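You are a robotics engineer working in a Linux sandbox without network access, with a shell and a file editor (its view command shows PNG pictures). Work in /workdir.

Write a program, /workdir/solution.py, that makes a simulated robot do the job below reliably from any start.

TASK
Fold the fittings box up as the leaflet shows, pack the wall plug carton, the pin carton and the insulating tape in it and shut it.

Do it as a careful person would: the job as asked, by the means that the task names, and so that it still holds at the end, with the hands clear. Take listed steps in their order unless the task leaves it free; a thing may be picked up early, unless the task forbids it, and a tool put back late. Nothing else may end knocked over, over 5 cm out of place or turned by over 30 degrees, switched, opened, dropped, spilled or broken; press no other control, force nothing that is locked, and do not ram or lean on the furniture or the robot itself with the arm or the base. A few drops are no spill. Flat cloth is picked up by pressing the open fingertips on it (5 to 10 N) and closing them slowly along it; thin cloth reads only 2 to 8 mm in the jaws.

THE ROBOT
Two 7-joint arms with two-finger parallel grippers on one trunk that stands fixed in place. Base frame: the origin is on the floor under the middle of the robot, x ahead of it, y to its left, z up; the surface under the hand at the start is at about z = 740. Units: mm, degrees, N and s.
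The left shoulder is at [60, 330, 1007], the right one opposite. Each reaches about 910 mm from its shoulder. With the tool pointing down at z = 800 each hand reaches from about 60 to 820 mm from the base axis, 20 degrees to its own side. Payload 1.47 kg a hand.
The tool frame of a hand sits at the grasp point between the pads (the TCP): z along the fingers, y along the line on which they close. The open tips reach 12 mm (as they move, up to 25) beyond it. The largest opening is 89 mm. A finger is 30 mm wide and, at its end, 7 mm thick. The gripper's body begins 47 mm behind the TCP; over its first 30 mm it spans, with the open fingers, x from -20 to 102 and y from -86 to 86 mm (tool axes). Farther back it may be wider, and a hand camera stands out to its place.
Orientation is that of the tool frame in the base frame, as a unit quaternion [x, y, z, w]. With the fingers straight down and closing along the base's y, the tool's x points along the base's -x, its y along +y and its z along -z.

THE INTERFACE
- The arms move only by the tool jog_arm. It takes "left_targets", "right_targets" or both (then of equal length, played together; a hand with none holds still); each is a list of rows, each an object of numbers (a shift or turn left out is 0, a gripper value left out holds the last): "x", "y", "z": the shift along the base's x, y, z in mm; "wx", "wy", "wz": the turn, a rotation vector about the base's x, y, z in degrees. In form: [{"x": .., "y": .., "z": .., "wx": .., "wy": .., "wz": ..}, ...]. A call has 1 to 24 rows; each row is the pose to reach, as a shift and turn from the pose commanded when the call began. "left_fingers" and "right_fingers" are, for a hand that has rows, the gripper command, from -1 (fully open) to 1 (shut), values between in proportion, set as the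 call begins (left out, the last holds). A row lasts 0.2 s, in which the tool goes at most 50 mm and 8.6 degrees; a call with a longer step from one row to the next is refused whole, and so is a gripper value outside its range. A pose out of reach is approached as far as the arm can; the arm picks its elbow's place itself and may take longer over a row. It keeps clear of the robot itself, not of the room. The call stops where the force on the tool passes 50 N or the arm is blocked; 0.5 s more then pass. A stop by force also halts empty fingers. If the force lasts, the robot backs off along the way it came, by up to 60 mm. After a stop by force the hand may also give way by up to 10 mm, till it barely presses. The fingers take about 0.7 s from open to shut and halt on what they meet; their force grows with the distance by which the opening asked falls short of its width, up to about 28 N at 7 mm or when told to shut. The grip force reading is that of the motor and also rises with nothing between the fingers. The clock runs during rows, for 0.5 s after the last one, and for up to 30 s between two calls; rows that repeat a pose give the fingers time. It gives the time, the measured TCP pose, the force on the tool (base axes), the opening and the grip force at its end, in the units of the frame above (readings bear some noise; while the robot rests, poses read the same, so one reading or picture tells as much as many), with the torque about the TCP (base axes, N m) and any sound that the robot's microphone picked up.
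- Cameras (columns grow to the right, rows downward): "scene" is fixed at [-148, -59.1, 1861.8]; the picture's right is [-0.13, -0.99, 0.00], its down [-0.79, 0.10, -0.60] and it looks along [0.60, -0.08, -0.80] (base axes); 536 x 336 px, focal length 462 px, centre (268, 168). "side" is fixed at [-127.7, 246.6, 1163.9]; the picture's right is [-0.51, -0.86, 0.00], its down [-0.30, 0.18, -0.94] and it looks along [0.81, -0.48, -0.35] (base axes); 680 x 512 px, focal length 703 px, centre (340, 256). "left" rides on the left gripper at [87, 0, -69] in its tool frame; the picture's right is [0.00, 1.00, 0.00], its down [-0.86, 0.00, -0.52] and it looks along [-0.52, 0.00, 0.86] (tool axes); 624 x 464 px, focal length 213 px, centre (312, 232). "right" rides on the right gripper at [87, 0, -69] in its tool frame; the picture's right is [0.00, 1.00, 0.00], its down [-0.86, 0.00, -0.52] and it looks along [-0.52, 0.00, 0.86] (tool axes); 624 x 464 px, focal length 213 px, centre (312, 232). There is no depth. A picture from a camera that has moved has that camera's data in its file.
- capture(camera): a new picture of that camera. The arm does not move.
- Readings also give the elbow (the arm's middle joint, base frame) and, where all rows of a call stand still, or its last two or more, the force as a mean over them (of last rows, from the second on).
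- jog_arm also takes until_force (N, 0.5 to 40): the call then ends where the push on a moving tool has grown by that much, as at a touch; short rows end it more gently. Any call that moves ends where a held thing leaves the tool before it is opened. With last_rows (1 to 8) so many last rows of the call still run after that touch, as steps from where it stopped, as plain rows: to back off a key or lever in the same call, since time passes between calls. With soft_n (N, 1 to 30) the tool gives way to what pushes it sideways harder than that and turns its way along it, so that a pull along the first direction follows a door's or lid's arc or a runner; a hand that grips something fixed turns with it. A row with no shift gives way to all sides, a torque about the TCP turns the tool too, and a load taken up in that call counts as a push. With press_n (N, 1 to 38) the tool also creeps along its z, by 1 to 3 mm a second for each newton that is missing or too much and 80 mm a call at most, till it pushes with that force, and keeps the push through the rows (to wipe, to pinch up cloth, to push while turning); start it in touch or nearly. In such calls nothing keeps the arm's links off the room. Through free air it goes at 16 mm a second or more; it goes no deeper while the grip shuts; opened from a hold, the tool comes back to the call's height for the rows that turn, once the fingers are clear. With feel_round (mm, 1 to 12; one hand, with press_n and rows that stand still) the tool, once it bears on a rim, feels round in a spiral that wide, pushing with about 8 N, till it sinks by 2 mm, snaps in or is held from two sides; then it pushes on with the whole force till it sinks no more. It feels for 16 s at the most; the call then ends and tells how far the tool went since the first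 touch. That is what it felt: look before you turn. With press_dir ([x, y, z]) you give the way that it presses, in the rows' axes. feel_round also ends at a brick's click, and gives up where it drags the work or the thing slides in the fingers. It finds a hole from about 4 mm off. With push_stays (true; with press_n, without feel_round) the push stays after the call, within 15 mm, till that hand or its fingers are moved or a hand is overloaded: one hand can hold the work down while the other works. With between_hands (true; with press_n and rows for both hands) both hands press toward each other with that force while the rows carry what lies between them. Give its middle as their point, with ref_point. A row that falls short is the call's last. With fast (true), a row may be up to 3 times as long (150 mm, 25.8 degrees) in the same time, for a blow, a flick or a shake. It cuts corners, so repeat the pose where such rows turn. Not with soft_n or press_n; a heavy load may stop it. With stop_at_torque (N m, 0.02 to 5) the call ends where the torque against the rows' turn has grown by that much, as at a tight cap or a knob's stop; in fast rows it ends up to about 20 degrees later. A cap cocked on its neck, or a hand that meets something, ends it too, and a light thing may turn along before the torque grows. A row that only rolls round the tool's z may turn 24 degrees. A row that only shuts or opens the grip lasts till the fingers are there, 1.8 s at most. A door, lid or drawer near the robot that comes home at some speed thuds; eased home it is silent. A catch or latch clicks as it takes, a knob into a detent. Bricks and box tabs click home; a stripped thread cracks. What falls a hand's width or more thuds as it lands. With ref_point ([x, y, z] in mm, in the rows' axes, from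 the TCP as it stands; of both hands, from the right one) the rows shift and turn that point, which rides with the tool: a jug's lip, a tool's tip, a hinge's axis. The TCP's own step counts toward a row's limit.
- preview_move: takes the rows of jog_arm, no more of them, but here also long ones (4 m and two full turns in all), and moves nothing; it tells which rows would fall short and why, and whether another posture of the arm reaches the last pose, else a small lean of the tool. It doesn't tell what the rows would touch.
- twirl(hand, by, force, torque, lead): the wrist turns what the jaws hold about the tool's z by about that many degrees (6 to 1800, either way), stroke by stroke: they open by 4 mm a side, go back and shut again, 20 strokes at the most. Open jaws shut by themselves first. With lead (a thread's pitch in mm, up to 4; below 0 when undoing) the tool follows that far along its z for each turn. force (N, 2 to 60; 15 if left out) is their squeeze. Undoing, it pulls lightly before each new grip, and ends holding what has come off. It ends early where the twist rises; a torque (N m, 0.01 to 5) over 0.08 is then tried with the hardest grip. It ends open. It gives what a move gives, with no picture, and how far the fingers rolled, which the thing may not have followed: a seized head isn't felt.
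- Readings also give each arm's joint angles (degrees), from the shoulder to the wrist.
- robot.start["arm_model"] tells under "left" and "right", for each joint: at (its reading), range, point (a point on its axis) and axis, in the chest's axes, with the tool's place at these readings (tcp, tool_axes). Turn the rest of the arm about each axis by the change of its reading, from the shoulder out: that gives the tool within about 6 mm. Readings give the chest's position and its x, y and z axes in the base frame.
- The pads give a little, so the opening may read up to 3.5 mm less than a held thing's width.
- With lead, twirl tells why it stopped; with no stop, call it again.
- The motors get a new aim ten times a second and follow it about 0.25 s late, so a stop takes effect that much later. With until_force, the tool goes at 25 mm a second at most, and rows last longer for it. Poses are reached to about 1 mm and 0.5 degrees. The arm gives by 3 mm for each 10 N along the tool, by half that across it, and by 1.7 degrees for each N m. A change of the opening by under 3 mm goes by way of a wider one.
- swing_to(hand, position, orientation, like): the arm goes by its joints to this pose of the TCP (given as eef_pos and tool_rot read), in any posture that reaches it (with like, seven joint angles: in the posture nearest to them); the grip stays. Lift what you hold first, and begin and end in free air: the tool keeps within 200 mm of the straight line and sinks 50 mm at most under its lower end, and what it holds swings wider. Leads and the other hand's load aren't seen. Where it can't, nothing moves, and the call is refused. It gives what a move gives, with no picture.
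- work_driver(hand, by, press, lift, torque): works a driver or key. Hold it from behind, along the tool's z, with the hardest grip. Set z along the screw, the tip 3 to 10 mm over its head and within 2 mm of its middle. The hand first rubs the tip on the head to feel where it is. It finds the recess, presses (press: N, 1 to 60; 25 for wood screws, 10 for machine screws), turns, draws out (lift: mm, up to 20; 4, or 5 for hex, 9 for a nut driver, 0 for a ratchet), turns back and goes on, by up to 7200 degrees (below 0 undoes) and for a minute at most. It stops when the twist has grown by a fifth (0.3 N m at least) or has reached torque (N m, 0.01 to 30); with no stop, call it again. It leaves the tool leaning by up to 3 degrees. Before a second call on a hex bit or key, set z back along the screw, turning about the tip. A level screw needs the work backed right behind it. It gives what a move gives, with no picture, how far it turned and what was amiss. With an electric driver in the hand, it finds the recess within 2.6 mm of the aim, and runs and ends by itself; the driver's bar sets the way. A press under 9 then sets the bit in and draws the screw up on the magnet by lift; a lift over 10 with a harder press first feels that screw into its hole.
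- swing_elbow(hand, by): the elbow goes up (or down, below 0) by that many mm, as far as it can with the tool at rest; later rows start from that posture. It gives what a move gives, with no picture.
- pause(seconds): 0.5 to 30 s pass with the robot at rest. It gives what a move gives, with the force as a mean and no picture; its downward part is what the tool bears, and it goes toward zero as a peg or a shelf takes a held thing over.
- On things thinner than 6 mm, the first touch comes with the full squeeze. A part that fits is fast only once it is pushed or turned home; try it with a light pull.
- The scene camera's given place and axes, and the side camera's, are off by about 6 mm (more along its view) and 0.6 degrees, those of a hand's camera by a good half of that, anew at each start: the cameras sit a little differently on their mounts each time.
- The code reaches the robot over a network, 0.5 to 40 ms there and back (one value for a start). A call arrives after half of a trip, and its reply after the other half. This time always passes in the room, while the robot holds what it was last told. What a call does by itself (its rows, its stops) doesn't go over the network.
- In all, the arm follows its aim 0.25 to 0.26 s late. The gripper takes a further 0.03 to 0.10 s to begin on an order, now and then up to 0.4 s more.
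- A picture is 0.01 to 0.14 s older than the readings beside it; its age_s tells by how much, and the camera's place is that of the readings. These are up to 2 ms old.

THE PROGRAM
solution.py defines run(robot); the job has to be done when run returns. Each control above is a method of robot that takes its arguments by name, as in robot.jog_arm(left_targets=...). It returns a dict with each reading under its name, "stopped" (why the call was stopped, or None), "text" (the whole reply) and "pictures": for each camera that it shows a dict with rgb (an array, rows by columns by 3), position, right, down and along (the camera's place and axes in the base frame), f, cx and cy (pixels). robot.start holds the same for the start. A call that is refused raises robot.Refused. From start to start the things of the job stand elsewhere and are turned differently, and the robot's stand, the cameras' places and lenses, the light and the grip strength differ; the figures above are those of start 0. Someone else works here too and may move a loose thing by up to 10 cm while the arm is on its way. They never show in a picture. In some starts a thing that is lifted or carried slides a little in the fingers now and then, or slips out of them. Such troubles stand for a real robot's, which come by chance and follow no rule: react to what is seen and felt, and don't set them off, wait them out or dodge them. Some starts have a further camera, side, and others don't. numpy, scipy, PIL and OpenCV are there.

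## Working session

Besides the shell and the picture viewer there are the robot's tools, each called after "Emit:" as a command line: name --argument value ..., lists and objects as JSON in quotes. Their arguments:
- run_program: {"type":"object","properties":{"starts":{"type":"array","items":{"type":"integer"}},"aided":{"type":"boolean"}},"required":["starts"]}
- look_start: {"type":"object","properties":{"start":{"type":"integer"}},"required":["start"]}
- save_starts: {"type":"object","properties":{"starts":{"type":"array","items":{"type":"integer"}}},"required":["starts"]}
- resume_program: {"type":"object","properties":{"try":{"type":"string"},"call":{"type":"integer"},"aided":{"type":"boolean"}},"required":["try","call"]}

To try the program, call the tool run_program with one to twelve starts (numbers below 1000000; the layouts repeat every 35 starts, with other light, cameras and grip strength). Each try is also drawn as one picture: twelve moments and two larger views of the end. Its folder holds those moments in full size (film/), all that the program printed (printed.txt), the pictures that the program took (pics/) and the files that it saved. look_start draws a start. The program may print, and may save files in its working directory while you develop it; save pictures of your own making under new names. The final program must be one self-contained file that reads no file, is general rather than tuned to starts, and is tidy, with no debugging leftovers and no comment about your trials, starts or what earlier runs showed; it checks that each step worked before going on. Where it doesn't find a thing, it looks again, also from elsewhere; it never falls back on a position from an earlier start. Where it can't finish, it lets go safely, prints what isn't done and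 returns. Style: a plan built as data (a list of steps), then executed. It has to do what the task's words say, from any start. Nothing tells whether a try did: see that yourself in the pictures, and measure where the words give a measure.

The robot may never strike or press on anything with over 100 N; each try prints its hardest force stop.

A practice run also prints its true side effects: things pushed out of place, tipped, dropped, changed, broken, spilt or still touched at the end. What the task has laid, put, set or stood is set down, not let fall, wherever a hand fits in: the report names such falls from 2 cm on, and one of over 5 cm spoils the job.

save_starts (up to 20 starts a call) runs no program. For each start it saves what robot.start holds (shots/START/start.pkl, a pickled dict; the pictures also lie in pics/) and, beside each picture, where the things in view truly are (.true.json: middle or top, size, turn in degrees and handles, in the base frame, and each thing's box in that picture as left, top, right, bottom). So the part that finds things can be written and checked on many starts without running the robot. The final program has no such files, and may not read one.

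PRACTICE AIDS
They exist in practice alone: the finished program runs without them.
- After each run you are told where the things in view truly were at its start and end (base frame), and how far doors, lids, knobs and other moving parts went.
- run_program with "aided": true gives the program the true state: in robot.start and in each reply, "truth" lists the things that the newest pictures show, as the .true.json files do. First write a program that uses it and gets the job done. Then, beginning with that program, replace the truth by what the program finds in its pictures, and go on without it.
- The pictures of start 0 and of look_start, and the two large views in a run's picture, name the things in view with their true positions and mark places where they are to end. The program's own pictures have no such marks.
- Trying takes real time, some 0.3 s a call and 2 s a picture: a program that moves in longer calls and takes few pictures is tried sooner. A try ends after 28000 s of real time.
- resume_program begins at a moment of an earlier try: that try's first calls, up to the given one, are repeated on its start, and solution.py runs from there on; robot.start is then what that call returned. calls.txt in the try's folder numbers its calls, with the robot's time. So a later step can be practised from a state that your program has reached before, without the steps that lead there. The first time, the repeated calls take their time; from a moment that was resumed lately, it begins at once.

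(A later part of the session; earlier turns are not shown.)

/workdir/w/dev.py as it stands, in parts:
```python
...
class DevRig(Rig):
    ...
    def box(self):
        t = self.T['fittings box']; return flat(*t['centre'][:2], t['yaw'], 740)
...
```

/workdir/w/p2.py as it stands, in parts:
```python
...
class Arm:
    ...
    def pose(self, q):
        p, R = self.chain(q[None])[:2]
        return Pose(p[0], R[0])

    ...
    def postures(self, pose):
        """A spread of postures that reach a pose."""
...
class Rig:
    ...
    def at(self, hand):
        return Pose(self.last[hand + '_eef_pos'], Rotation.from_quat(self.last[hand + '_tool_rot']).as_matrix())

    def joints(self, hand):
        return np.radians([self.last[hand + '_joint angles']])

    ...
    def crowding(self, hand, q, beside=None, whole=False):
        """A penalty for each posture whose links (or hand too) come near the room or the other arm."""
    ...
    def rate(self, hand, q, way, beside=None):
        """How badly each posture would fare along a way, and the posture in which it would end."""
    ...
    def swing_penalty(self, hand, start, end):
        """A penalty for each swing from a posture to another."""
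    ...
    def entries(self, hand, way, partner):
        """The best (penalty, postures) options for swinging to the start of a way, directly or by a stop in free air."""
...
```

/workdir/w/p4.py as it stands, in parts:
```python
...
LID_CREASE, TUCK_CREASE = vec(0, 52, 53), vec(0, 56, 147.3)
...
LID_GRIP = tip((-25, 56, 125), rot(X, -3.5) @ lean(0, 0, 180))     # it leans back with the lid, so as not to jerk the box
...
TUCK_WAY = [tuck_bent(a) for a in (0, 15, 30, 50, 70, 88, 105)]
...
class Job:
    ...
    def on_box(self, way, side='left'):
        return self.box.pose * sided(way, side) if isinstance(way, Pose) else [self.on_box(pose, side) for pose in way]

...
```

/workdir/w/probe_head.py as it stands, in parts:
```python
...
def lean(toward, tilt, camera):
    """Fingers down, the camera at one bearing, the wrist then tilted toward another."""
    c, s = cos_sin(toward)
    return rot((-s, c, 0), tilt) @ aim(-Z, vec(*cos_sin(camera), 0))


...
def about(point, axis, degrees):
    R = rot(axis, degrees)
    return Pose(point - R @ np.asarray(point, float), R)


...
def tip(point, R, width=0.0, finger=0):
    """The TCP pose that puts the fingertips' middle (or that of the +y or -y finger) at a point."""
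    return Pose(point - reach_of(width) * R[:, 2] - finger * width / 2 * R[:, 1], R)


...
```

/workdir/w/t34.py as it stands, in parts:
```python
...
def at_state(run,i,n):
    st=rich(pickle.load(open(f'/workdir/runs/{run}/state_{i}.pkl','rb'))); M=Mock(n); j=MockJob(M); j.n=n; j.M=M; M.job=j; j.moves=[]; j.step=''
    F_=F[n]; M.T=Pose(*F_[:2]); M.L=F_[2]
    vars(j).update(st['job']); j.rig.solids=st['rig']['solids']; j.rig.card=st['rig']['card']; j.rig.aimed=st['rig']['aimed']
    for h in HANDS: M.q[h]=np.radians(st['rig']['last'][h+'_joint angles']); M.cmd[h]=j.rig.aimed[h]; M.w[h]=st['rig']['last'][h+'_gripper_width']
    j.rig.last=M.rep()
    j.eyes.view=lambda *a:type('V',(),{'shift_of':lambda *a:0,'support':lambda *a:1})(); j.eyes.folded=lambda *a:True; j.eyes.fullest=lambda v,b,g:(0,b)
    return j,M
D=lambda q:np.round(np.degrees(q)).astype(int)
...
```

```bash
cd /workdir; cat w/p1.py; tail -30 runs/081_start3093/full.txt | cut -c1-260
```

```text
"""Folds the fittings box up, packs three things in it and shuts it.

The parts, in their order: poses; the arms; models of the box and the things; finding them in the hand
cameras' pictures; the hands' ways about the box; the steps; and PLAN, the list of steps that run() executes.
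Lengths are in mm, angles in degrees, forces in N.
"""
import itertools
import math
from dataclasses import dataclass

import cv2
import numpy as np
from scipy.optimize import least_squares
from scipy.spatial import cKDTree
from scipy.spatial.transform import Rotation

X, Y, Z = np.eye(3)
HANDS = ('left', 'right')
OTHER = {'left': 'right', 'right': 'left'}
SIDE = {'left': -1, 'right': 1}
TIP = 24.3          # the shut fingertips' reach beyond the TCP
WRIST = (0, 0, -247)    # in the tool's axes
WIDE = 88.8         # the largest opening
TOP = 740.0         # the table top's height


class Failed(Exception):
    """A step did not work."""


# ---------------------------------------------------------------- poses

def vec(*values):
    return np.array(values, float)


def unit(v):
    return np.asarray(v, float) / np.linalg.norm(v)


def cos_sin(degrees):
    return math.cos(math.radians(degrees)), math.sin(math.radians(degrees))


def rot(axis, degrees):
    return cv2.Rodrigues(unit(axis) * math.radians(degrees))[0]


def aim(fingers, camera):
    """The tool's axes from the way the fingers point and the side its camera is on."""
    z = unit(fingers)
    x = unit(camera - z * (camera @ z))
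    return np.column_stack([x, np.cross(z, x), z])


def lean(toward, tilt, camera):
    """Fingers down, the camera at one bearing, the wrist then tilted toward another."""
    c, s = cos_sin(toward)
    return rot((-s, c, 0), tilt) @ aim(-Z, vec(*cos_sin(camera), 0))


class Pose:
    """A place and a turn. `a * b` chains poses, `a(points)` maps points, `a + d` shifts."""

    def __init__(self, p=(0, 0, 0), R=None):
        self.p = np.array(p, float)
        self.R = np.eye(3) if R is None else R

    def __mul__(self, other):
        return Pose(self.p + self.R @ other.p, self.R @ other.R)

    def __call__(self, *point):
        return self.p + np.asarray(point[0] if len(point) == 1 else point, float) @ self.R.T

    def __add__(self, shift):
        return Pose(self.p + shift, self.R)

    def inv(self):
        return Pose(-self.R.T @ self.p, self.R.T)

    @property
    def yaw(self):
        return bearing_of(self.R[:, 0])


def flat(x, y, yaw, z=0.0):
    return Pose((x, y, z), rot(Z, yaw))


def about(point, axis, degrees):
    R = rot(axis, degrees)
    return Pose(point - R @ np.asarray(point, float), R)


def reach_of(width):
    return np.interp(width, (0, WIDE / 2, WIDE), (TIP, TIP - 1.3, 12))


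def tip(point, R, width=0.0, finger=0):
    """The TCP pose that puts the fingertips' middle (or that of the +y or -y finger) at a point."""
    return Pose(point - reach_of(width) * R[:, 2] - finger * width / 2 * R[:, 1], R)


def sided(pose, side):
    """A pose meant for the box's left side, mirrored if it is wanted on the right."""
    if side == 'left':
        return pose
    M = np.diag([-1.0, 1, 1])
    return Pose(M @ pose.p, M @ pose.R @ np.diag([1.0, -1, 1]))


def turn_between(a, b):
    return Rotation.from_matrix(b.R @ a.R.T).as_rotvec()


def gap(a, b):
    return np.linalg.norm(a.p - b.p), math.degrees(np.linalg.norm(turn_between(a, b)))


def mix(a, b, t):
    return Pose(a.p + (b.p - a.p) * t, Rotation.from_rotvec(turn_between(a, b) * t).as_matrix() @ a.R)


def steps_between(a, b, step, turn):
    far, angle = gap(a, b)
    return max(1, math.ceil(max(far / step, angle / turn) - 1e-6))


def along(way, step=25, turn=8):
    """A way's poses with enough others between them."""
    return [mix(a, b, k / n) for a, b in zip(way, way[1:]) for n in [steps_between(a, b, step, turn)] for k in range(n)] + way[-1:]


def wrapped(degrees):
    return (degrees + 180) % 360 - 180


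def grid(*axes):
    return np.stack(np.meshgrid(*axes, indexing='ij'), -1)


def bearing_of(v):
    return math.degrees(math.atan2(v[1], v[0]))


def cheapest(options, further, limit=math.inf):
    """The best (penalty, choice) option under a limit, once the penalties from `further(choice, margin)` are added."""
    best = limit, None
    for cost, choice in sorted(options, key=lambda option: option[0]):
        extras = further(choice, best[0] - cost)
        while cost < best[0]:
            extra = next(extras, None)
            if extra is None:
                best = cost, choice
            else:
                cost += extra
    return best


def best_few(options, count):
    return sorted(options, key=lambda option: option[0])[:count]


def box_distance(points, low, high):
    return np.linalg.norm(np.maximum(np.maximum(low - points, points - high), 0), axis=-1)


def room_between(balls, solid):
    """The least gap between some balls (middle and radius) and a block (pose, low corner, high corner)."""
    pose, low, high = solid
    return (box_distance(pose.inv()(balls[:, :3]), low, high) - balls[:, 3]).min()
296 jog_arm 537 BW=86 FW=86? RLG=165 | [ 0 -1  1] 0 tilt 0 l: [451. 206. 891.] F[ 1. -0.  2.] w1.6 [ 102   62 -102  128   58   84   42] r: [395. 134. 860.] F[-2. -0. -1.] w0.0 [ 150  -81  -98  136 -151   51   82]
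297 pause 542 BW=86 FW=86? RLG=166 | [ 0 -1  1] 0 tilt 0 l: [451. 206. 891.] F[1. 0. 3.] w1.6 [ 102   62 -102  128   58   84   42] r: [395. 133. 860.] F[-1.  1. -0.] w0.0 [ 150  -81  -98  136 -151   51   82]
298 jog_arm 545 BW=86 FW=86? RLG=96 | [0 0 1] 0 tilt 0 l: [451. 206. 891.] F[ 1. -0.  3.] w1.6 [ 102   62 -102  128   58   84   42] r: [324.   2. 991.] F[-0.  1.  0.] w0.0 [ 105  -63  -71  158 -115   21   61]
299 pause 546 BW=86 FW=86? RLG=96 | [0 0 1] 0 tilt 0 l: [451. 206. 891.] F[0. 0. 3.] w1.6 [ 102   62 -102  128   58   84   42] r: [325.   2. 991.] F[-0.  0.  0.] w0.0 [ 105  -63  -71  158 -116   21   61]
302 jog_arm 547 BW=86 FW=86? RLG=96 | [ 1 -2  1] -0 tilt 0 l: [451. 205. 890.] F[-0. -0.  1.] w29.9 [ 102   62 -102  128   58   84   42] r: [325.   2. 991.] F[-0. -0. -0.] w0.0 [ 105  -63  -71  158 -116   21   61]
303 jog_arm 549 BW=86? FW=86? RLG=96 | [ 1 -2  1] -0 tilt 0 l: [498. 403. 990.] F[-0. -0.  0.] w29.9 [  74   46 -104  113   41   86   25] r: [325.   2. 991.] F[-0. -1.  0.] w0.0 [ 105  -63  -71  158 -116   21   61]
304 jog_arm 550 BW=86? FW=86? RLG=96 | [ 1 -2  1] -0 tilt 0 l: [498. 404. 990.] F[-1. -0.  0.] w29.9 [  74   46 -105  113   41   86   25] r: [ 325.    1. 1031.] F[-1.  1. -0.] w0.0 [100 -60 -62 157 -99  18  52]
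305 swing_to 554 BW=86 FW=86 RLG=96? | [ 1 -2  1] -0 tilt 0 l: [498. 403. 990.] F[0. 0. 0.] w29.9 [  74   46 -105  113   41   86   25] r: [ 325.    1. 1161.] F[-0. -1.  0.] w0.0 [ 16 -50  23 147  70  39 -64]
306 swing_to 560 BW=86 FW=86? RLG=96 | [ 1 -2  1] -0 tilt 0 l: [498. 403. 990.] F[ 0.  0. -0.] w29.9 [  74   46 -105  113   41   86   25] r: [ 435.  159. 1000.] F[-0.  0.  0.] w0.0 [ 47  30   6  70   0  80 164]
307 jog_arm 561 BW=86 FW=86? RLG=96 | [ 1 -2  1] -0 tilt 0 l: [498. 403. 990.] F[-0. -0.  0.] w29.9 [  74   46 -105  113   41   86   25] r: [ 435.  159. 1000.] F[0. 0. 0.] w59.5 [ 47  30   6  70   0  80 164]
308 swing_to 566 BW=86 FW=86? RLG=96 | [ 1 -2  1] -0 tilt 0 l: [486. 394. 990.] F[ 0. -0. -0.] w29.9 [ 106  -35 -124   96   20   99 -124] r: [ 435.  159. 1000.] F[ 1.  1. -0.] w59.5 [ 47  30   6  70   0  80 164]
309 jog_arm 567 BW=86 FW=86? RLG=96 | [ 1 -2  1] -0 tilt 0 l: [486. 394. 990.] F[-0. -0. -0.] w0.0 [ 106  -35 -124   96   20   99 -124] r: [ 435.  159. 1000.] F[-0. -0.  0.] w59.5 [ 47  30   6  70   0  80 164]
310 pause 568 BW=86 FW=86? RLG=96 | [ 1 -2  1] -0 tilt 0 l: [486. 394. 990.] F[0. 0. 0.] w0.0 [ 106  -35 -124   96   20   99 -124] r: [ 435.  159. 1000.] F[-0.  0. -0.] w59.5 [ 47  30   6  70   0  80 164]
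313 jog_arm 569 BW=86 FW=86? RLG=96 | [-1  1  1] -1 tilt 0 l: [486. 394. 990.] F[-0.  0.  1.] w0.0 [ 106  -35 -124   96   20   99 -124] r: [438. 157. 979.] F[-0.  0. -0.] w59.5 [ 47  30   6  74   0  77 163]
314 jog_arm 570 BW=86 FW=86? RLG=96 | [-1  1  1] -1 tilt 0 l: [486. 394. 990.] F[ 0.  0. -1.] w0.0 [ 106  -35 -124   96   20   99 -124] r: [432. 158. 890.] F[ 1. -0. -0.] w59.5 [ 47  33   6  85   0  64 163]
315 jog_arm 571 BW=86 FW=86? RLG=96 | [-1  1  1] -1 tilt 0 l: [486. 394. 990.] F[-0.  0.  0.] w0.0 [ 106  -35 -124   96   20   99 -124] r: [432. 158. 889.] F[-0. -0.  0.] w2.1 [ 47  33   6  85   0  64 163]
316 jog_arm 572 BW=86 FW=86? RLG=96 | [-1 -1  1] 0 tilt 0 l: [486. 394. 990.] F[ 0. -1. -0.] w0.0 [ 106  -35 -124   96   20   99 -124] r: [432. 158. 889.] F[ 2. -0. -0.] w2.1 [ 47  33   6  85   0  64 163]
317 jog_arm 577 BW=86 FW=86? LLG=167 RLG=96 | [-1  1  1] -1 tilt 0 l: [441. 249. 860.] F[ 0.  1. -0.] w0.0 [ 100  -30 -113  135   34   59 -132] r: [432. 158. 889.] F[-0. -1.  1.] w2.1 [ 47  33   6  85   0  64 163]
318 pause 581 BW=86 FW=86? LLG=168 RLG=96 | [-1  1  1] -1 tilt 0 l: [441. 249. 860.] F[-1.  1. -0.] w0.0 [ 100  -30 -113  135   34   59 -132] r: [432. 158. 889.] F[ 1. -1.  0.] w2.1 [ 47  33   6  85   0  64 163]
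319 jog_arm 584 BW=86 FW=86? LLG=97 RLG=96 | [-1 -1  1] 0 tilt 0 l: [480. 396. 990.] F[-1. -0.  0.] w0.0 [ 103  -35 -120   98   19   98 -124] r: [431. 158. 889.] F[ 0. -0.  0.] w2.1 [ 47  33   6  85   0  64 163]
320 pause 586 BW=86 FW=86? LLG=97 RLG=96 | [-1 -1  1] 0 tilt 0 l: [480. 396. 990.] F[ 0. -0.  0.] w0.0 [ 103  -36 -120   98   19   98 -124] r: [431. 158. 889.] F[-0. -0. -0.] w2.1 [ 47  33   6  85   0  64 163]
323 swing_to 590 BW=86 FW=86? LLG=97 RLG=96 | [-1 -1  1] -0 tilt 0 l: [ 390.  410. 1029.] F[-0. -2. -0.] w0.0 [ 49 -45 -46 131 -30  84  16] r: [431. 158. 889.] F[0. 0. 0.] w2.1 [ 47  33   6  85   0  64 163]
324 swing_to 593 BW=86 FW=86? LLG=97 RLG=96 | [-1 -1  1] -0 tilt 0 l: [540. 370. 877.] F[ 0.  0. -1.] w0.0 [-36  64  35  56   8 119 133] r: [431. 158. 889.] F[ 0. -0. -0.] w2.1 [ 47  33   6  85   0  64 163]
325 jog_arm 595 BW=86 FW=86? LLG=97 RLG=96 | [-1 -1  1] -0 tilt 0 l: [475. 193. 787.] F[-0.  1. -0.] w0.0 [-34  55  39  96  14  84 134] r: [431. 158. 889.] F[-0.  0.  1.] w2.1 [ 47  33   6  85   0  64 163]
326 jog_arm 596 BW=86 FW=86? LLG=97 RLG=96 | [-1 -1  1] -0 tilt 0 l: [465. 197. 787.] F[ 1. -1.  0.] w0.0 [-35  53  39  99  14  83 133] r: [431. 158. 889.] F[-0. -0. -0.] w2.1 [ 47  33   6  85   0  64 163]
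327 jog_arm 597 BW=86 FW=86? LLG=97 RLG=96 | [-1 -1  1] -0 tilt 0 l: [465. 197. 787.] F[0. 0. 0.] w0.0 [-35  53  39  99  14  83 133] r: [431. 158. 889.] F[ 0. -0.  0.] w16.1 [ 47  33   6  85   0  64 163]
328 jog_arm 599 BW=86 FW=86? LLG=97 RLG=96 | [-1 -1  1] -0 tilt 0 l: [465. 197. 787.] F[-1.  0.  2.] w0.0 [-35  53  39  99  14  83 133] r: [439. 181. 924.] F[ 0. -0. -0.] w16.1 [ 31  18  25 119  30   6 134]
329 jog_arm 600 BW=86 FW=86? LLG=97 RLG=96 TF=3 | [0 0 1] -0 tilt 0 l: [465. 197. 787.] F[0. 0. 0.] w0.0 [-35  53  39  99  14  83 133] r: [439. 181. 924.] F[0. 0. 0.] w1.9 [ 31  19  25 119  30   6 134]
330 jog_arm 605 BW=86 FW=86? LLG=97 RLG=96 TF=101 | [0 0 1] -0 tilt 0 l: [465. 197. 787.] F[1. 1. 1.] w0.0 [-35  53  39  99  14  83 133] r: [405. 194. 882.] F[-0.  0. -0.] w1.9 [114  82 -47  98  88 -50  84]
331 pause 607 BW=86 FW=86? LLG=97 RLG=96 TF=101 | [0 0 1] -0 tilt 0 l: [465. 197. 787.] F[ 1. -0. -0.] w0.0 [-35  53  39  99  14  83 133] r: [405. 194. 882.] F[-0.  0.  0.] w1.9 [114  82 -47  98  88 -50  84]
```

```bash
cd /workdir/w; cat t34.py; cat t36.py; cat mall.sh; cat flt.sh; cat mk.sh; ls ../runs/081_start3093 | head -50
```

```text
exec(open("/workdir/w/m4.py").read().split("if __na"+"me__=='__main__':\n  for n")[0])
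def rich(v):
    if isinstance(v, tuple) and v and isinstance(v[0], str): return Pose(*v[1:]) if v[0] == '#pose' else Box(rich(v[1]), v[2])
    if isinstance(v, dict): return {k: rich(x) for k, x in v.items()}
    if isinstance(v, (tuple, list)): return type(v)(map(rich, v))
    return v
def at_state(run,i,n):
    st=rich(pickle.load(open(f'/workdir/runs/{run}/state_{i}.pkl','rb'))); M=Mock(n); j=MockJob(M); j.n=n; j.M=M; M.job=j; j.moves=[]; j.step=''
    F_=F[n]; M.T=Pose(*F_[:2]); M.L=F_[2]
    vars(j).update(st['job']); j.rig.solids=st['rig']['solids']; j.rig.card=st['rig']['card']; j.rig.aimed=st['rig']['aimed']
    for h in HANDS: M.q[h]=np.radians(st['rig']['last'][h+'_joint angles']); M.cmd[h]=j.rig.aimed[h]; M.w[h]=st['rig']['last'][h+'_gripper_width']
    j.rig.last=M.rep()
    j.eyes.view=lambda *a:type('V',(),{'shift_of':lambda *a:0,'support':lambda *a:1})(); j.eyes.folded=lambda *a:True; j.eyes.fullest=lambda v,b,g:(0,b)
    return j,M
D=lambda q:np.round(np.degrees(q)).astype(int)
if __name__=='__main__':
  for run in ('079_start3023','079_start3058'):
    j,M=at_state(run,19,13); rig=j.rig
    print(run,j.box.pose.p,j.box.pose.yaw,D(M.q['left']),D(M.q['right']))
    for name,way in (('all',j.on_box([LID_GRIP+110*Z,LID_GRIP],'right')+j.on_box(TUCK_WAY[::3])),('low',j.on_box([LID_GRIP],'right')+j.on_box(TUCK_WAY[::3])),('lid',j.on_box([LID_GRIP+110*Z,LID_GRIP],'right')),('tuck',j.on_box([TUCK_WAY[0]*Pose((0,0,-80))]+TUCK_WAY[::3]))):
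        q=rig.arm['right'].postures(way[0]); c,e=rig.rate('right',q,way); o=np.argsort(c)[:3]
        print(name,[(round(c[i]),D(q[i]).tolist(),D(e[i]).tolist()) for i in o],np.round(Rig0.ranked_postures(rig,'right',way,())[1][:3]))
# breakdown of entries in given steps:  t36.py N step,step
exec(open("/workdir/w/m4.py").read().split("if __na"+"me__=='__main__':\n  for n")[0])
D=lambda q:np.round(np.degrees(q)).astype(int).tolist()
n=int(sys.argv[1]); steps=[int(x) for x in sys.argv[2].split(',')]
class R2(MockRig):
    def entries(s,h,way,pa):
        o=super().entries(h,way,pa)
        if STEP in steps:
            arm=s.arm[h]; now=s.joints(h); print('step',STEP,h,'now',D(now[0]),j.box.pose.inv()(s.at(h).p).round())
            for c,qs in o[:4]:
                r,e=s.rate(h,qs[-1][None],way); ch=[now[0]]+qs
                sw=[(round(s.swing_penalty(h,a[None],b[None])[0]),round(s.crowding(h,a+(b-a)*np.linspace(.1,.9,13)[:,None],whole=True).max())) for a,b in zip(ch,ch[1:])]
                print('   ',round(c),'rate',round(r[0]),'swing/crowd',sw,[D(q) for q in qs],'end',D(e[0]))
        return o
Rig=R2
M=Mock(n); j=MockJob(M); j.n=n; j.M=M; M.job=j; j.moves=[]; LINE=[]
for STEP,(title,f,*a) in enumerate(PLAN[:max(steps)+1]):
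    j.step=f.__name__
    if j.step in ('make_room',): j.things={} if '-k' not in sys.argv else j.things
    if j.step=='pack' and not j.things: continue
    getattr(j,f.__name__)(*a); report(M,STEP)
print(*LINE)
#!/bin/bash
# mall.sh "flags" N..   (two processes)
cd /workdir/w; export OMP_NUM_THREADS=1 OPENBLAS_NUM_THREADS=1; f=$1; shift
printf '%s\n' "$@" | xargs -P2 -I{} python3 m4.py {} $f 2>&1
sed -E 's/ [lr]J7=[0-9]//g; s/ [lr]base=[-0-9]*//g; s/ park\/[0-9]s//g; s/ pack[0-4]?[0-9][lr][-+]1\/-?[0-9]+//g; s/ P[lr][0-9]{2}\b//g; s/ pack300//g; s/<[0-9]+> +(<|sim)/\1/g; s/<[0-9]+> +(<|sim)/\1/g; s/<[0-9]+> +(<|sim)/\1/g; s/ +/ /g'
#!/bin/bash
# mk.sh final | mk.sh [LAST [RUN FIRST]]
cd /workdir
cat w/p1.py w/p2.py w/p3.py w/p4.py > solution.py
if [ "$1" != final ]; then
L=${1:-$(python3 -c "import solution;print(len(solution.PLAN)-1)")}
if [ -n "$2" ]; then R=$(basename $(ls -d runs/$2* | head -1))
 echo "RESUME, FIRST, LAST, GIVE_UP = '$R', $3, $L, False" >> solution.py; python3 -c "import pickle;print('$R','call',pickle.load(open('runs/$R/state_$3.pkl','rb'))['rig']['n'] if $3 else 0)"
else echo "RESUME, FIRST, LAST, GIVE_UP = None, 0, $L, False" >> solution.py; fi
cat w/dev2.py >> solution.py; fi
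python3 -m py_compile solution.py
calls.txt
film
film.png
full.txt
log.txt
pics
printed.txt
solution.py
state_0.pkl
state_1.pkl
state_10.pkl
state_11.pkl
state_12.pkl
state_13.pkl
state_14.pkl
state_15.pkl
state_16.pkl
state_17.pkl
state_18.pkl
state_19.pkl
state_2.pkl
state_20.pkl
state_3.pkl
state_4.pkl
state_5.pkl
state_6.pkl
state_7.pkl
state_8.pkl
state_9.pkl
view_000_left.pkl
view_000_right.pkl
view_004_right.pkl
view_007_right.pkl
view_011_left.pkl
view_014_left.pkl
view_019_left.pkl
view_023_left.pkl
view_033_left.pkl
view_039_left.pkl
view_045_left.pkl
view_049_left.pkl
view_053_left.pkl
view_065_left.pkl
view_080_left.pkl
view_082_left.pkl
view_089_left.pkl
view_090_right.pkl
view_100_left.pkl
view_101_right.pkl
view_106_left.pkl
```

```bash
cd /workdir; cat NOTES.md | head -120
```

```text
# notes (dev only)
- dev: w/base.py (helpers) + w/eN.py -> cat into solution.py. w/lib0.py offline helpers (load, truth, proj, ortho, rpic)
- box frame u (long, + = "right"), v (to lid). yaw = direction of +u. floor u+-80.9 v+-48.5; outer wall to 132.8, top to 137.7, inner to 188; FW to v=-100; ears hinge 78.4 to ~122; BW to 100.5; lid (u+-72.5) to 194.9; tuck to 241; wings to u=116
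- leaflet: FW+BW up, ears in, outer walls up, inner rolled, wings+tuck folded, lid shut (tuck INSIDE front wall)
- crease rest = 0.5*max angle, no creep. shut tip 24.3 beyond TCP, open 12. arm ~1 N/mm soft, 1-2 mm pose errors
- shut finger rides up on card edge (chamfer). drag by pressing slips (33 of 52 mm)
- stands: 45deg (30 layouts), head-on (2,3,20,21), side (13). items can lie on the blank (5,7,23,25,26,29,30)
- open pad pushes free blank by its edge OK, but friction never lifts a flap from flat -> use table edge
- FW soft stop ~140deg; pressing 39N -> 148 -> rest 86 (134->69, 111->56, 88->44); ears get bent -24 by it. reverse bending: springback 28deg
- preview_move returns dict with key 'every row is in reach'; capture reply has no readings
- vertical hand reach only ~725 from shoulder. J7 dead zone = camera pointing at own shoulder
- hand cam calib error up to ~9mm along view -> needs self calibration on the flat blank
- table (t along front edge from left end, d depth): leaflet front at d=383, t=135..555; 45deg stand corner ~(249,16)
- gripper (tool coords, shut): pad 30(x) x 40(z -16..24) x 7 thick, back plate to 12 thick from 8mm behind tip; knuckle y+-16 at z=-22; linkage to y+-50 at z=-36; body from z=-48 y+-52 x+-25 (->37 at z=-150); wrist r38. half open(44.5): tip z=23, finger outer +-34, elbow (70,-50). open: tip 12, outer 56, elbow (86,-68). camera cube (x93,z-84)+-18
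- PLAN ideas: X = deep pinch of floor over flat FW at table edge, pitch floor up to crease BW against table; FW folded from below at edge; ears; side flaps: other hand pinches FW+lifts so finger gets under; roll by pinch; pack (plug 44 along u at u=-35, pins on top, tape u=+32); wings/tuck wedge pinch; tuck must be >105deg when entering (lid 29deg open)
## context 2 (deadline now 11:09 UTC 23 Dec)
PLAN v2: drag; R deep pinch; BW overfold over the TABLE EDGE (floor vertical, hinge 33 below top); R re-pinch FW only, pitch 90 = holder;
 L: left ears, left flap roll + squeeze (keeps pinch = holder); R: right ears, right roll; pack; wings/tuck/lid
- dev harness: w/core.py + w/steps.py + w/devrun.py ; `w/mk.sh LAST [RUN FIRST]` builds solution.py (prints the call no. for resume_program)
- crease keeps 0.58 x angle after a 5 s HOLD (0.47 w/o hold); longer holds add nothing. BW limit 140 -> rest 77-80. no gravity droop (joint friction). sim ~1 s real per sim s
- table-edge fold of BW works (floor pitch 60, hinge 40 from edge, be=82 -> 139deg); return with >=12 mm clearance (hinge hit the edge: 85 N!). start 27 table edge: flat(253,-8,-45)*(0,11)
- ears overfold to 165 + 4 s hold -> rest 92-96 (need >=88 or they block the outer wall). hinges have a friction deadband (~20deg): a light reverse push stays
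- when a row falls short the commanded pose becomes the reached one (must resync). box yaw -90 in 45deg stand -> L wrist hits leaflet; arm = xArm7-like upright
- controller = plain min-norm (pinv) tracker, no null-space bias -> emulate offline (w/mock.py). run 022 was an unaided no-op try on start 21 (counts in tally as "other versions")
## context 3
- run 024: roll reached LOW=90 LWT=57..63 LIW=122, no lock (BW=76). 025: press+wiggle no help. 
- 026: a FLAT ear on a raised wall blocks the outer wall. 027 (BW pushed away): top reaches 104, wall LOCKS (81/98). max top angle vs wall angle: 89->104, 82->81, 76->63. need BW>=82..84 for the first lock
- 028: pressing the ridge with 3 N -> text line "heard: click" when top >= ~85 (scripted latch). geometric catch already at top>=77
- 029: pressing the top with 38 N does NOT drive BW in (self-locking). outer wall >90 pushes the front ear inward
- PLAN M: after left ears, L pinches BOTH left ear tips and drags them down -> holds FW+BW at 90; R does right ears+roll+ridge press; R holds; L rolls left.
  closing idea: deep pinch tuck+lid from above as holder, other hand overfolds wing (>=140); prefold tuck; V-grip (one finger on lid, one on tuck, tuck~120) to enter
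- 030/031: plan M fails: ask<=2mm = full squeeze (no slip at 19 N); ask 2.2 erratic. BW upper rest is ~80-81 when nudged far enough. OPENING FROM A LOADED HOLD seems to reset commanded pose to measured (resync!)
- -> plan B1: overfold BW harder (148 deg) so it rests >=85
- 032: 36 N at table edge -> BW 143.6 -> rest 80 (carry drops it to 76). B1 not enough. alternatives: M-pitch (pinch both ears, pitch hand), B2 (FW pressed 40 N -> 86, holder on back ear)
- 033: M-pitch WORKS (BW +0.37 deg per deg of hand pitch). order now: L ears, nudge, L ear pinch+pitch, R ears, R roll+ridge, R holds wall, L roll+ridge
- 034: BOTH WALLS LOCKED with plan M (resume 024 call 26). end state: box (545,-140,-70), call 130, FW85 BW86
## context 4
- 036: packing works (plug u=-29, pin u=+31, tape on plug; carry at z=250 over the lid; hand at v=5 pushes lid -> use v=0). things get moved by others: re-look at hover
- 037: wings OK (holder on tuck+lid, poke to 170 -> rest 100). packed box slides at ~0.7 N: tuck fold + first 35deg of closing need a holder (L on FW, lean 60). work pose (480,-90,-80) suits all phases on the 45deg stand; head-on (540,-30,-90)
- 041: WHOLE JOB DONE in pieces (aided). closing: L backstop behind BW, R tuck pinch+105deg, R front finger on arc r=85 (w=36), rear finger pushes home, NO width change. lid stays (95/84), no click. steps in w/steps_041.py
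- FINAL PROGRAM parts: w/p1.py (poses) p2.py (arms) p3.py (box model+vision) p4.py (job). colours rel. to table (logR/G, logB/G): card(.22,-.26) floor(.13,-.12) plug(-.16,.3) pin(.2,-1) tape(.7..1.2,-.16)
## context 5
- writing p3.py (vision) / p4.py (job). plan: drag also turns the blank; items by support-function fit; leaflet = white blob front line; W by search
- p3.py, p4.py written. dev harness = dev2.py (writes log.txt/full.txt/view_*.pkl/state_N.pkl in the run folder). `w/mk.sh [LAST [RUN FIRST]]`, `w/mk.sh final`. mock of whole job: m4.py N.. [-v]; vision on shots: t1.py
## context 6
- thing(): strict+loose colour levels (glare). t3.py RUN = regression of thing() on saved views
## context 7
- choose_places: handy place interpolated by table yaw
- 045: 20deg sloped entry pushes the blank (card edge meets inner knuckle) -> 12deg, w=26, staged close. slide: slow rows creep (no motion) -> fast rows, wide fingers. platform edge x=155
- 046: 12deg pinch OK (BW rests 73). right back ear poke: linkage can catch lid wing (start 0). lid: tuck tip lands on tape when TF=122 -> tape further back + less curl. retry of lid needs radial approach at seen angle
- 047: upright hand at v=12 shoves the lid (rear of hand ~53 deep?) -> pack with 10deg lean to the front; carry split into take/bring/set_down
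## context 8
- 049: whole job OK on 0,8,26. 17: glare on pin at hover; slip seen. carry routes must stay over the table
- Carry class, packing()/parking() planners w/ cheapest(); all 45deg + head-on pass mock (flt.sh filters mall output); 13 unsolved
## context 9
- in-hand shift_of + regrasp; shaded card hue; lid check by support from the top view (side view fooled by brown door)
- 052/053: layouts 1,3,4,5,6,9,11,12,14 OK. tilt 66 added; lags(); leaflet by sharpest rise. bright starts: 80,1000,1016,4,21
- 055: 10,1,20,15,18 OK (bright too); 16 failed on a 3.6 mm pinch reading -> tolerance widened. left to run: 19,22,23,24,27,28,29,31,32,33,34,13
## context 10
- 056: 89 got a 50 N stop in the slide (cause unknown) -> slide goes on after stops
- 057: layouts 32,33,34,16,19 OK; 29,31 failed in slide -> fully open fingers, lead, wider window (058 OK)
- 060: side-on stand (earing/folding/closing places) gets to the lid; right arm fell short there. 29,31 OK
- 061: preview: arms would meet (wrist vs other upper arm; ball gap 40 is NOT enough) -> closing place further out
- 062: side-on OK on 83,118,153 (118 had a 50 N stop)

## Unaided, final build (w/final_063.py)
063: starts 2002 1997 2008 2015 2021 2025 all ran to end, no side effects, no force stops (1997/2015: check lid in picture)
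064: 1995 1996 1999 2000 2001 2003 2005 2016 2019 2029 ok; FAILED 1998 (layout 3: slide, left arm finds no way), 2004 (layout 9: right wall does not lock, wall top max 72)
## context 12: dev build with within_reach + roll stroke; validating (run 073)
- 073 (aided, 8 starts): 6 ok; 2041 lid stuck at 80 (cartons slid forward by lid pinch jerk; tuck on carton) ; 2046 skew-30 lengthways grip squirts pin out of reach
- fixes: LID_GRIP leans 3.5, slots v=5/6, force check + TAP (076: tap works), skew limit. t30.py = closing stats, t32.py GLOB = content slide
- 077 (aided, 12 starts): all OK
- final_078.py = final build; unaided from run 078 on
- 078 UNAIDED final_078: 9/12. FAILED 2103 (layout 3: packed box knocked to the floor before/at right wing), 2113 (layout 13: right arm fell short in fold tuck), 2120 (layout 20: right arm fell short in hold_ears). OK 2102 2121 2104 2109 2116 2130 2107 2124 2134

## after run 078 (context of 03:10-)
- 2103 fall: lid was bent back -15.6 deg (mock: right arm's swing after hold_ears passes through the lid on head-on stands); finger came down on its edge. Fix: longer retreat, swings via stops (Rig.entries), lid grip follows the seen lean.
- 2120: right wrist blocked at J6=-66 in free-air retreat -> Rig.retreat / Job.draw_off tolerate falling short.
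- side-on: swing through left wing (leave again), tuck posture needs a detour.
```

```bash
cd /workdir/w; cat > t37.py <<'EOF'
exec(open("/workdir/w/t34.py").read().split("if __na"+"me__=='__main__':\n  for run")[0])
for run in ('081_start3093','081_start2113','081_start3023'):
    j,M=at_state(run,20,13); rig=j.rig
    print(run,j.box.pose.p.round(),round(j.box.pose.yaw),D(M.q['left']),D(M.q['right']))
    print(' now', rig.rate('right',rig.joints('right'),[rig.at('right')]+j.on_box(TUCK_WAY))[0].round())
    for tilt in (20,30,40,50,60):
      for cam in (0,180):
        way=j.on_box([about(TUCK_CREASE, X, a) * tip((-12, 56, 165), lean(0, tilt, cam)) for a in (0,15,30,50,70,88,105)])
        q=rig.arm['right'].postures(way[0])
        if not len(q): print(tilt,cam,'none'); continue
        c,e=rig.rate('right',q,way,np.radians([-35,53,39,99,14,83,133])); o=np.argsort(c)[:2]
        print('  ',tilt,cam,[(round(c[i]),D(q[i]).tolist(),D(e[i]).tolist()) for i in o])
EOF
python3 t37.py
```

```text
081_start3093 [387. 204. 740.] -111 [ 103  -36 -121   98   19   98 -124] [ 47  33   6  85   0  64 163]
 now [234.]
   20 0 [(45, [-6, 63, 86, 96, -70, 65, -160], [52, 60, 34, 100, -130, 117, -133]), (45, [-5, 59, 83, 96, -66, 62, -161], [54, 59, 32, 99, -128, 116, -132])]
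   20 180 [(31, [56, 23, -4, 100, 12, 38, -25], [114, 66, -45, 97, -76, 68, 56]), (31, [48, 23, 5, 101, 6, 38, -21], [105, 59, -32, 97, -86, 78, 57])]
   30 0 [(30, [-10, 48, 74, 107, -61, 38, -161], [52, 51, 28, 110, -132, 108, -129]), (31, [-9, 44, 71, 108, -57, 35, -163], [54, 51, 26, 110, -131, 107, -128])]
   30 180 [(20, [53, 19, 0, 111, 22, 23, -35], [133, 88, -72, 109, -61, 34, 58]), (20, [51, 19, 2, 111, 21, 23, -34], [132, 84, -69, 108, -66, 38, 60])]
   40 0 [(13, [-6, 34, 59, 116, -52, 11, -163], [59, 43, 16, 119, -134, 96, -122]), (14, [-9, 37, 62, 115, -59, 14, -159], [53, 44, 23, 119, -138, 99, -125])]
   40 180 [(13, [-6, 34, 59, 116, -52, 11, 17], [59, 43, 16, 119, -134, 96, 58]), (14, [-9, 37, 62, 116, -57, 14, 20], [54, 44, 21, 119, -137, 99, 56])]
   50 0 [(3, [12, 30, 31, 106, -114, -12, -96], [42, 41, 28, 126, -152, 95, -125]), (3, [13, 30, 32, 105, -119, -12, -91], [44, 40, 26, 126, -151, 94, -124])]
   50 180 [(3, [13, 30, 32, 105, -118, -12, 88], [44, 40, 26, 126, -151, 94, 56]), (3, [13, 31, 33, 101, -132, -12, 103], [55, 38, 15, 126, -146, 91, 61])]
   60 0 [(25, [-9, 42, 62, 108, -165, 3, -58], [35, 37, 28, 131, -165, 87, -123]), (34, [-8, 41, 61, 107, -168, 3, -53], [38, 36, 26, 131, -164, 87, -122])]
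   60 180 [(25, [-9, 42, 62, 108, -165, 3, 122], [35, 37, 28, 131, -165, 87, 57]), (34, [-8, 41, 61, 107, -168, 3, 126], [38, 36, 26, 131, -164, 87, 58])]
081_start2113 [391. 205. 740.] -113 [  96  -52 -104   96    5   95 -110] [   7   60   74   80  -54   81 -168]
 now [38.]
   20 0 [(42, [-5, 58, 82, 96, -65, 61, -159], [56, 60, 31, 96, -126, 116, -133]), (42, [-5, 55, 79, 96, -63, 59, -160], [57, 59, 29, 96, -124, 115, -133])]
   20 180 [(29, [54, 23, -2, 100, 9, 38, -21], [110, 64, -40, 94, -77, 72, 54]), (30, [49, 23, 4, 100, 6, 38, -19], [104, 61, -32, 94, -84, 78, 55])]
   30 0 [(28, [-8, 44, 70, 107, -57, 35, -160], [56, 52, 26, 108, -128, 107, -129]), (28, [-8, 43, 70, 107, -57, 35, -160], [56, 52, 26, 108, -128, 107, -129])]
   30 180 [(19, [53, 19, 0, 111, 20, 22, -31], [130, 82, -67, 106, -65, 41, 57]), (19, [58, 19, -6, 111, 23, 23, -33], [134, 94, -75, 108, -48, 31, 49])]
   40 0 [(12, [-3, 31, 54, 117, -48, 9, -163], [65, 43, 11, 116, -129, 94, -121]), (13, [-5, 34, 57, 116, -55, 12, -158], [58, 44, 18, 117, -133, 97, -124])]
   40 180 [(12, [-5, 33, 57, 116, -53, 11, 21], [60, 44, 16, 117, -132, 97, 57]), (12, [1, 28, 50, 118, -40, 7, 11], [75, 42, 0, 116, -125, 89, 62])]
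   50 0 [(3, [13, 30, 32, 105, -121, -10, -87], [50, 40, 21, 124, -146, 93, -123]), (3, [15, 30, 32, 101, -135, -11, -71], [63, 38, 8, 124, -140, 88, -117])]
   50 180 [(3, [13, 30, 32, 105, -121, -10, 93], [50, 40, 21, 124, -146, 93, 57]), (3, [15, 30, 32, 101, -135, -11, 109], [64, 38, 7, 124, -140, 88, 63])]
   60 0 [(21, [-8, 40, 61, 108, -164, 5, -56], [38, 37, 26, 130, -161, 87, -123]), (23, [-8, 40, 61, 108, -165, 5, -54], [39, 36, 25, 130, -161, 87, -123])]
   60 180 [(19, [-10, 42, 62, 109, -158, 6, 116], [35, 38, 30, 130, -163, 88, 55]), (20, [-8, 40, 61, 108, -164, 5, 124], [38, 37, 26, 130, -161, 87, 57])]
081_start3023 [390. 204. 740.] -112 [  96  -52 -104   97    5   95 -111] [   6   60   74   81  -54   81 -168]
 now [38.]
   20 0 [(43, [-5, 58, 81, 96, -65, 61, -160], [55, 59, 31, 98, -126, 116, -133]), (43, [-6, 62, 85, 95, -70, 65, -159], [53, 60, 33, 98, -128, 117, -134])]
   20 180 [(30, [48, 23, 5, 100, 6, 38, -20], [104, 60, -32, 95, -85, 78, 56]), (30, [56, 23, -5, 100, 12, 38, -24], [113, 66, -45, 96, -75, 68, 54])]
   30 0 [(29, [-9, 45, 71, 107, -58, 36, -161], [54, 51, 27, 109, -130, 107, -129]), (29, [-9, 44, 70, 108, -57, 35, -161], [55, 51, 26, 109, -129, 107, -129])]
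   30 180 [(19, [53, 19, 0, 111, 21, 22, -32], [131, 84, -69, 107, -63, 38, 58]), (20, [58, 19, -5, 111, 24, 23, -35], [135, 96, -76, 109, -47, 29, 49])]
   40 0 [(13, [-7, 35, 60, 116, -57, 13, -158], [56, 44, 20, 118, -135, 98, -124]), (13, [-4, 32, 55, 117, -48, 10, -164], [64, 42, 11, 117, -131, 94, -121])]
   40 180 [(13, [-2, 30, 54, 117, -44, 9, 13], [69, 42, 7, 117, -129, 92, 61]), (13, [-6, 33, 58, 116, -53, 11, 19], [60, 43, 16, 117, -133, 96, 57])]
   50 0 [(3, [13, 30, 32, 105, -120, -11, -89], [48, 40, 23, 125, -148, 93, -123]), (3, [12, 30, 32, 106, -115, -11, -94], [44, 41, 26, 125, -149, 94, -125])]
   50 180 [(3, [13, 30, 32, 105, -120, -11, 91], [47, 40, 23, 125, -148, 93, 57]), (3, [14, 30, 33, 100, -138, -12, 111], [65, 37, 6, 124, -141, 87, 64])]
   60 0 [(20, [-9, 42, 62, 108, -163, 4, -59], [36, 37, 28, 130, -163, 87, -124]), (26, [-11, 44, 64, 109, -155, 6, -69], [31, 39, 32, 130, -165, 88, -126])]
   60 180 [(20, [-9, 42, 62, 108, -162, 4, 121], [36, 37, 28, 130, -163, 87, 56]), (30, [-13, 46, 65, 110, -151, 7, 105], [29, 40, 35, 130, -166, 89, 52])]
```

```bash
cd /workdir/w; cat > t38.py <<'EOF'
exec(open("/workdir/w/t34.py").read().split("if __na"+"me__=='__main__':\n  for run")[0])
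import glob,os
for run in ('081_start3093','081_start2113','081_start3023'):
    j,M=at_state(run,19,13); rig=j.rig
    for name,way in (('all',j.on_box([LID_GRIP+110*Z,LID_GRIP],'right')+j.on_box(TUCK_WAY[::3])),('lid',j.on_box([LID_GRIP+110*Z,LID_GRIP],'right'))):
        o=Rig0.entries(rig,'right',way,()); now=rig.joints('right'); s=rig; h='right'
        print(run,name)
        for c,qs in o[:3]:
                r,e=s.rate(h,qs[-1][None],way); ch=[now[0]]+qs
                sw=[(round(s.swing_penalty(h,a[None],b[None])[0]),round(s.crowding(h,a+(b-a)*np.linspace(.1,.9,13)[:,None],whole=True).max())) for a,b in zip(ch,ch[1:])]
                print('   ',round(c),'rate',round(r[0]),'swing/crowd',sw,[D(q).tolist() for q in qs])
for d in sorted(glob.glob('/workdir/runs/0[78][0-9]_*')):
    run=os.path.basename(d)
    if not os.path.exists(d+'/state_20.pkl'): continue
    n=int(run.split('start')[1])%35
    j,M=at_state(run,20,n); rig=j.rig
    print(run,n,rig.rate('right',rig.joints('right'),[rig.at('right')]+j.on_box(TUCK_WAY))[0].round(),end='; ')
EOF
python3 t38.py
```

```text
081_start3093 all
    263 rate 201 swing/crowd [(6, 0), (10, 2)] [[15, -51, 24, 147, 71, 41, -65], [46, 31, 8, 70, 0, 80, 165]]
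    283 rate 223 swing/crowd [(6, 0), (9, 1)] [[15, -51, 24, 147, 71, 41, -65], [49, 30, 4, 70, 2, 80, 164]]
    285 rate 42 swing/crowd [(33, 0), (166, 67)] [[7, -29, -17, 132, -8, 76, -6], [10, 63, 91, 66, -61, 101, -168]]
081_start3093 lid
    76 rate 18 swing/crowd [(6, 0), (8, 0)] [[23, -48, 19, 147, 65, 34, -61], [56, 31, -7, 70, 7, 81, 161]]
    76 rate 18 swing/crowd [(6, 0), (8, 0)] [[30, -47, 15, 148, 60, 30, -58], [57, 31, -8, 70, 8, 81, 160]]
    77 rate 18 swing/crowd [(6, 0), (8, 0)] [[15, -51, 24, 147, 71, 41, -65], [51, 30, 0, 70, 3, 81, 163]]
081_start2113 all
    158 rate 52 swing/crowd [(41, 0), (20, 15)] [[-8, -27, -5, 132, -2, 75, -12], [11, 55, 80, 66, -51, 95, -171]]
    256 rate 195 swing/crowd [(6, 0), (10, 2)] [[12, -52, 25, 146, 72, 42, -65], [46, 31, 7, 70, 0, 81, 165]]
    261 rate 202 swing/crowd [(6, 0), (9, 1)] [[12, -52, 25, 146, 72, 42, -65], [49, 31, 4, 70, 2, 81, 164]]
081_start2113 lid
    82 rate 23 swing/crowd [(6, 0), (8, 0)] [[21, -49, 20, 147, 66, 36, -62], [56, 31, -7, 70, 7, 81, 161]]
    82 rate 23 swing/crowd [(6, 0), (8, 0)] [[21, -49, 20, 147, 66, 36, -62], [57, 31, -8, 70, 8, 81, 161]]
    82 rate 23 swing/crowd [(6, 0), (8, 0)] [[12, -52, 25, 146, 72, 42, -65], [51, 31, 0, 70, 3, 81, 163]]
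081_start3023 all
    104 rate 52 swing/crowd [(3, 0), (5, 0)] [[-67, -38, 40, 131, 24, 81, -37], [11, 55, 81, 67, -51, 95, -171]]
    231 rate 193 swing/crowd [(38, 0)] [[46, 31, 8, 70, 0, 81, 165]]
    248 rate 211 swing/crowd [(37, 0)] [[49, 31, 4, 70, 2, 81, 164]]
081_start3023 lid
    27 rate 18 swing/crowd [(9, 0)] [[88, 46, -65, 68, 43, 91, 143]]
    27 rate 16 swing/crowd [(11, 0)] [[87, 44, -62, 68, 41, 90, 144]]
    29 rate 10 swing/crowd [(19, 0)] [[82, 39, -50, 68, 32, 87, 148]]
073_start1998 3 [17.]; 073_start2004 9 [0.]; 073_start2041 11 [2.]; 073_start2042 12 [0.]; 073_start2044 14 [3.]; 073_start2045 15 [1.]; 073_start2047 17 [2.]; 077_start2048 18 [0.]; 077_start2049 19 [1.]; 077_start2052 22 [1.]; 077_start2053 23 [1.]; 077_start2055 25 [0.]; 077_start2057 27 [0.]; 077_start2058 28 [1.]; 077_start2059 29 [0.]; 077_start2061 31 [2.]; 077_start2062 32 [2.]; 077_start2076 11 [0.]; 077_start2081 16 [0.]; 079_start2103 3 [13.]; 079_start2120 20 [16.]; 079_start3013 3 [24.]; 079_start3023 13 [187.]; 079_start3058 13 [33.]; 081_start2103 3 [16.]; 081_start2113 13 [38.]; 081_start3011 1 [1.]; 081_start3012 2 [14.]; 081_start3019 9 [0.]; 081_start3023 13 [38.]; 081_start3030 20 [15.]; 081_start3031 21 [15.]; 081_start3065 20 [17.]; 081_start3093 13 [234.]; 
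```

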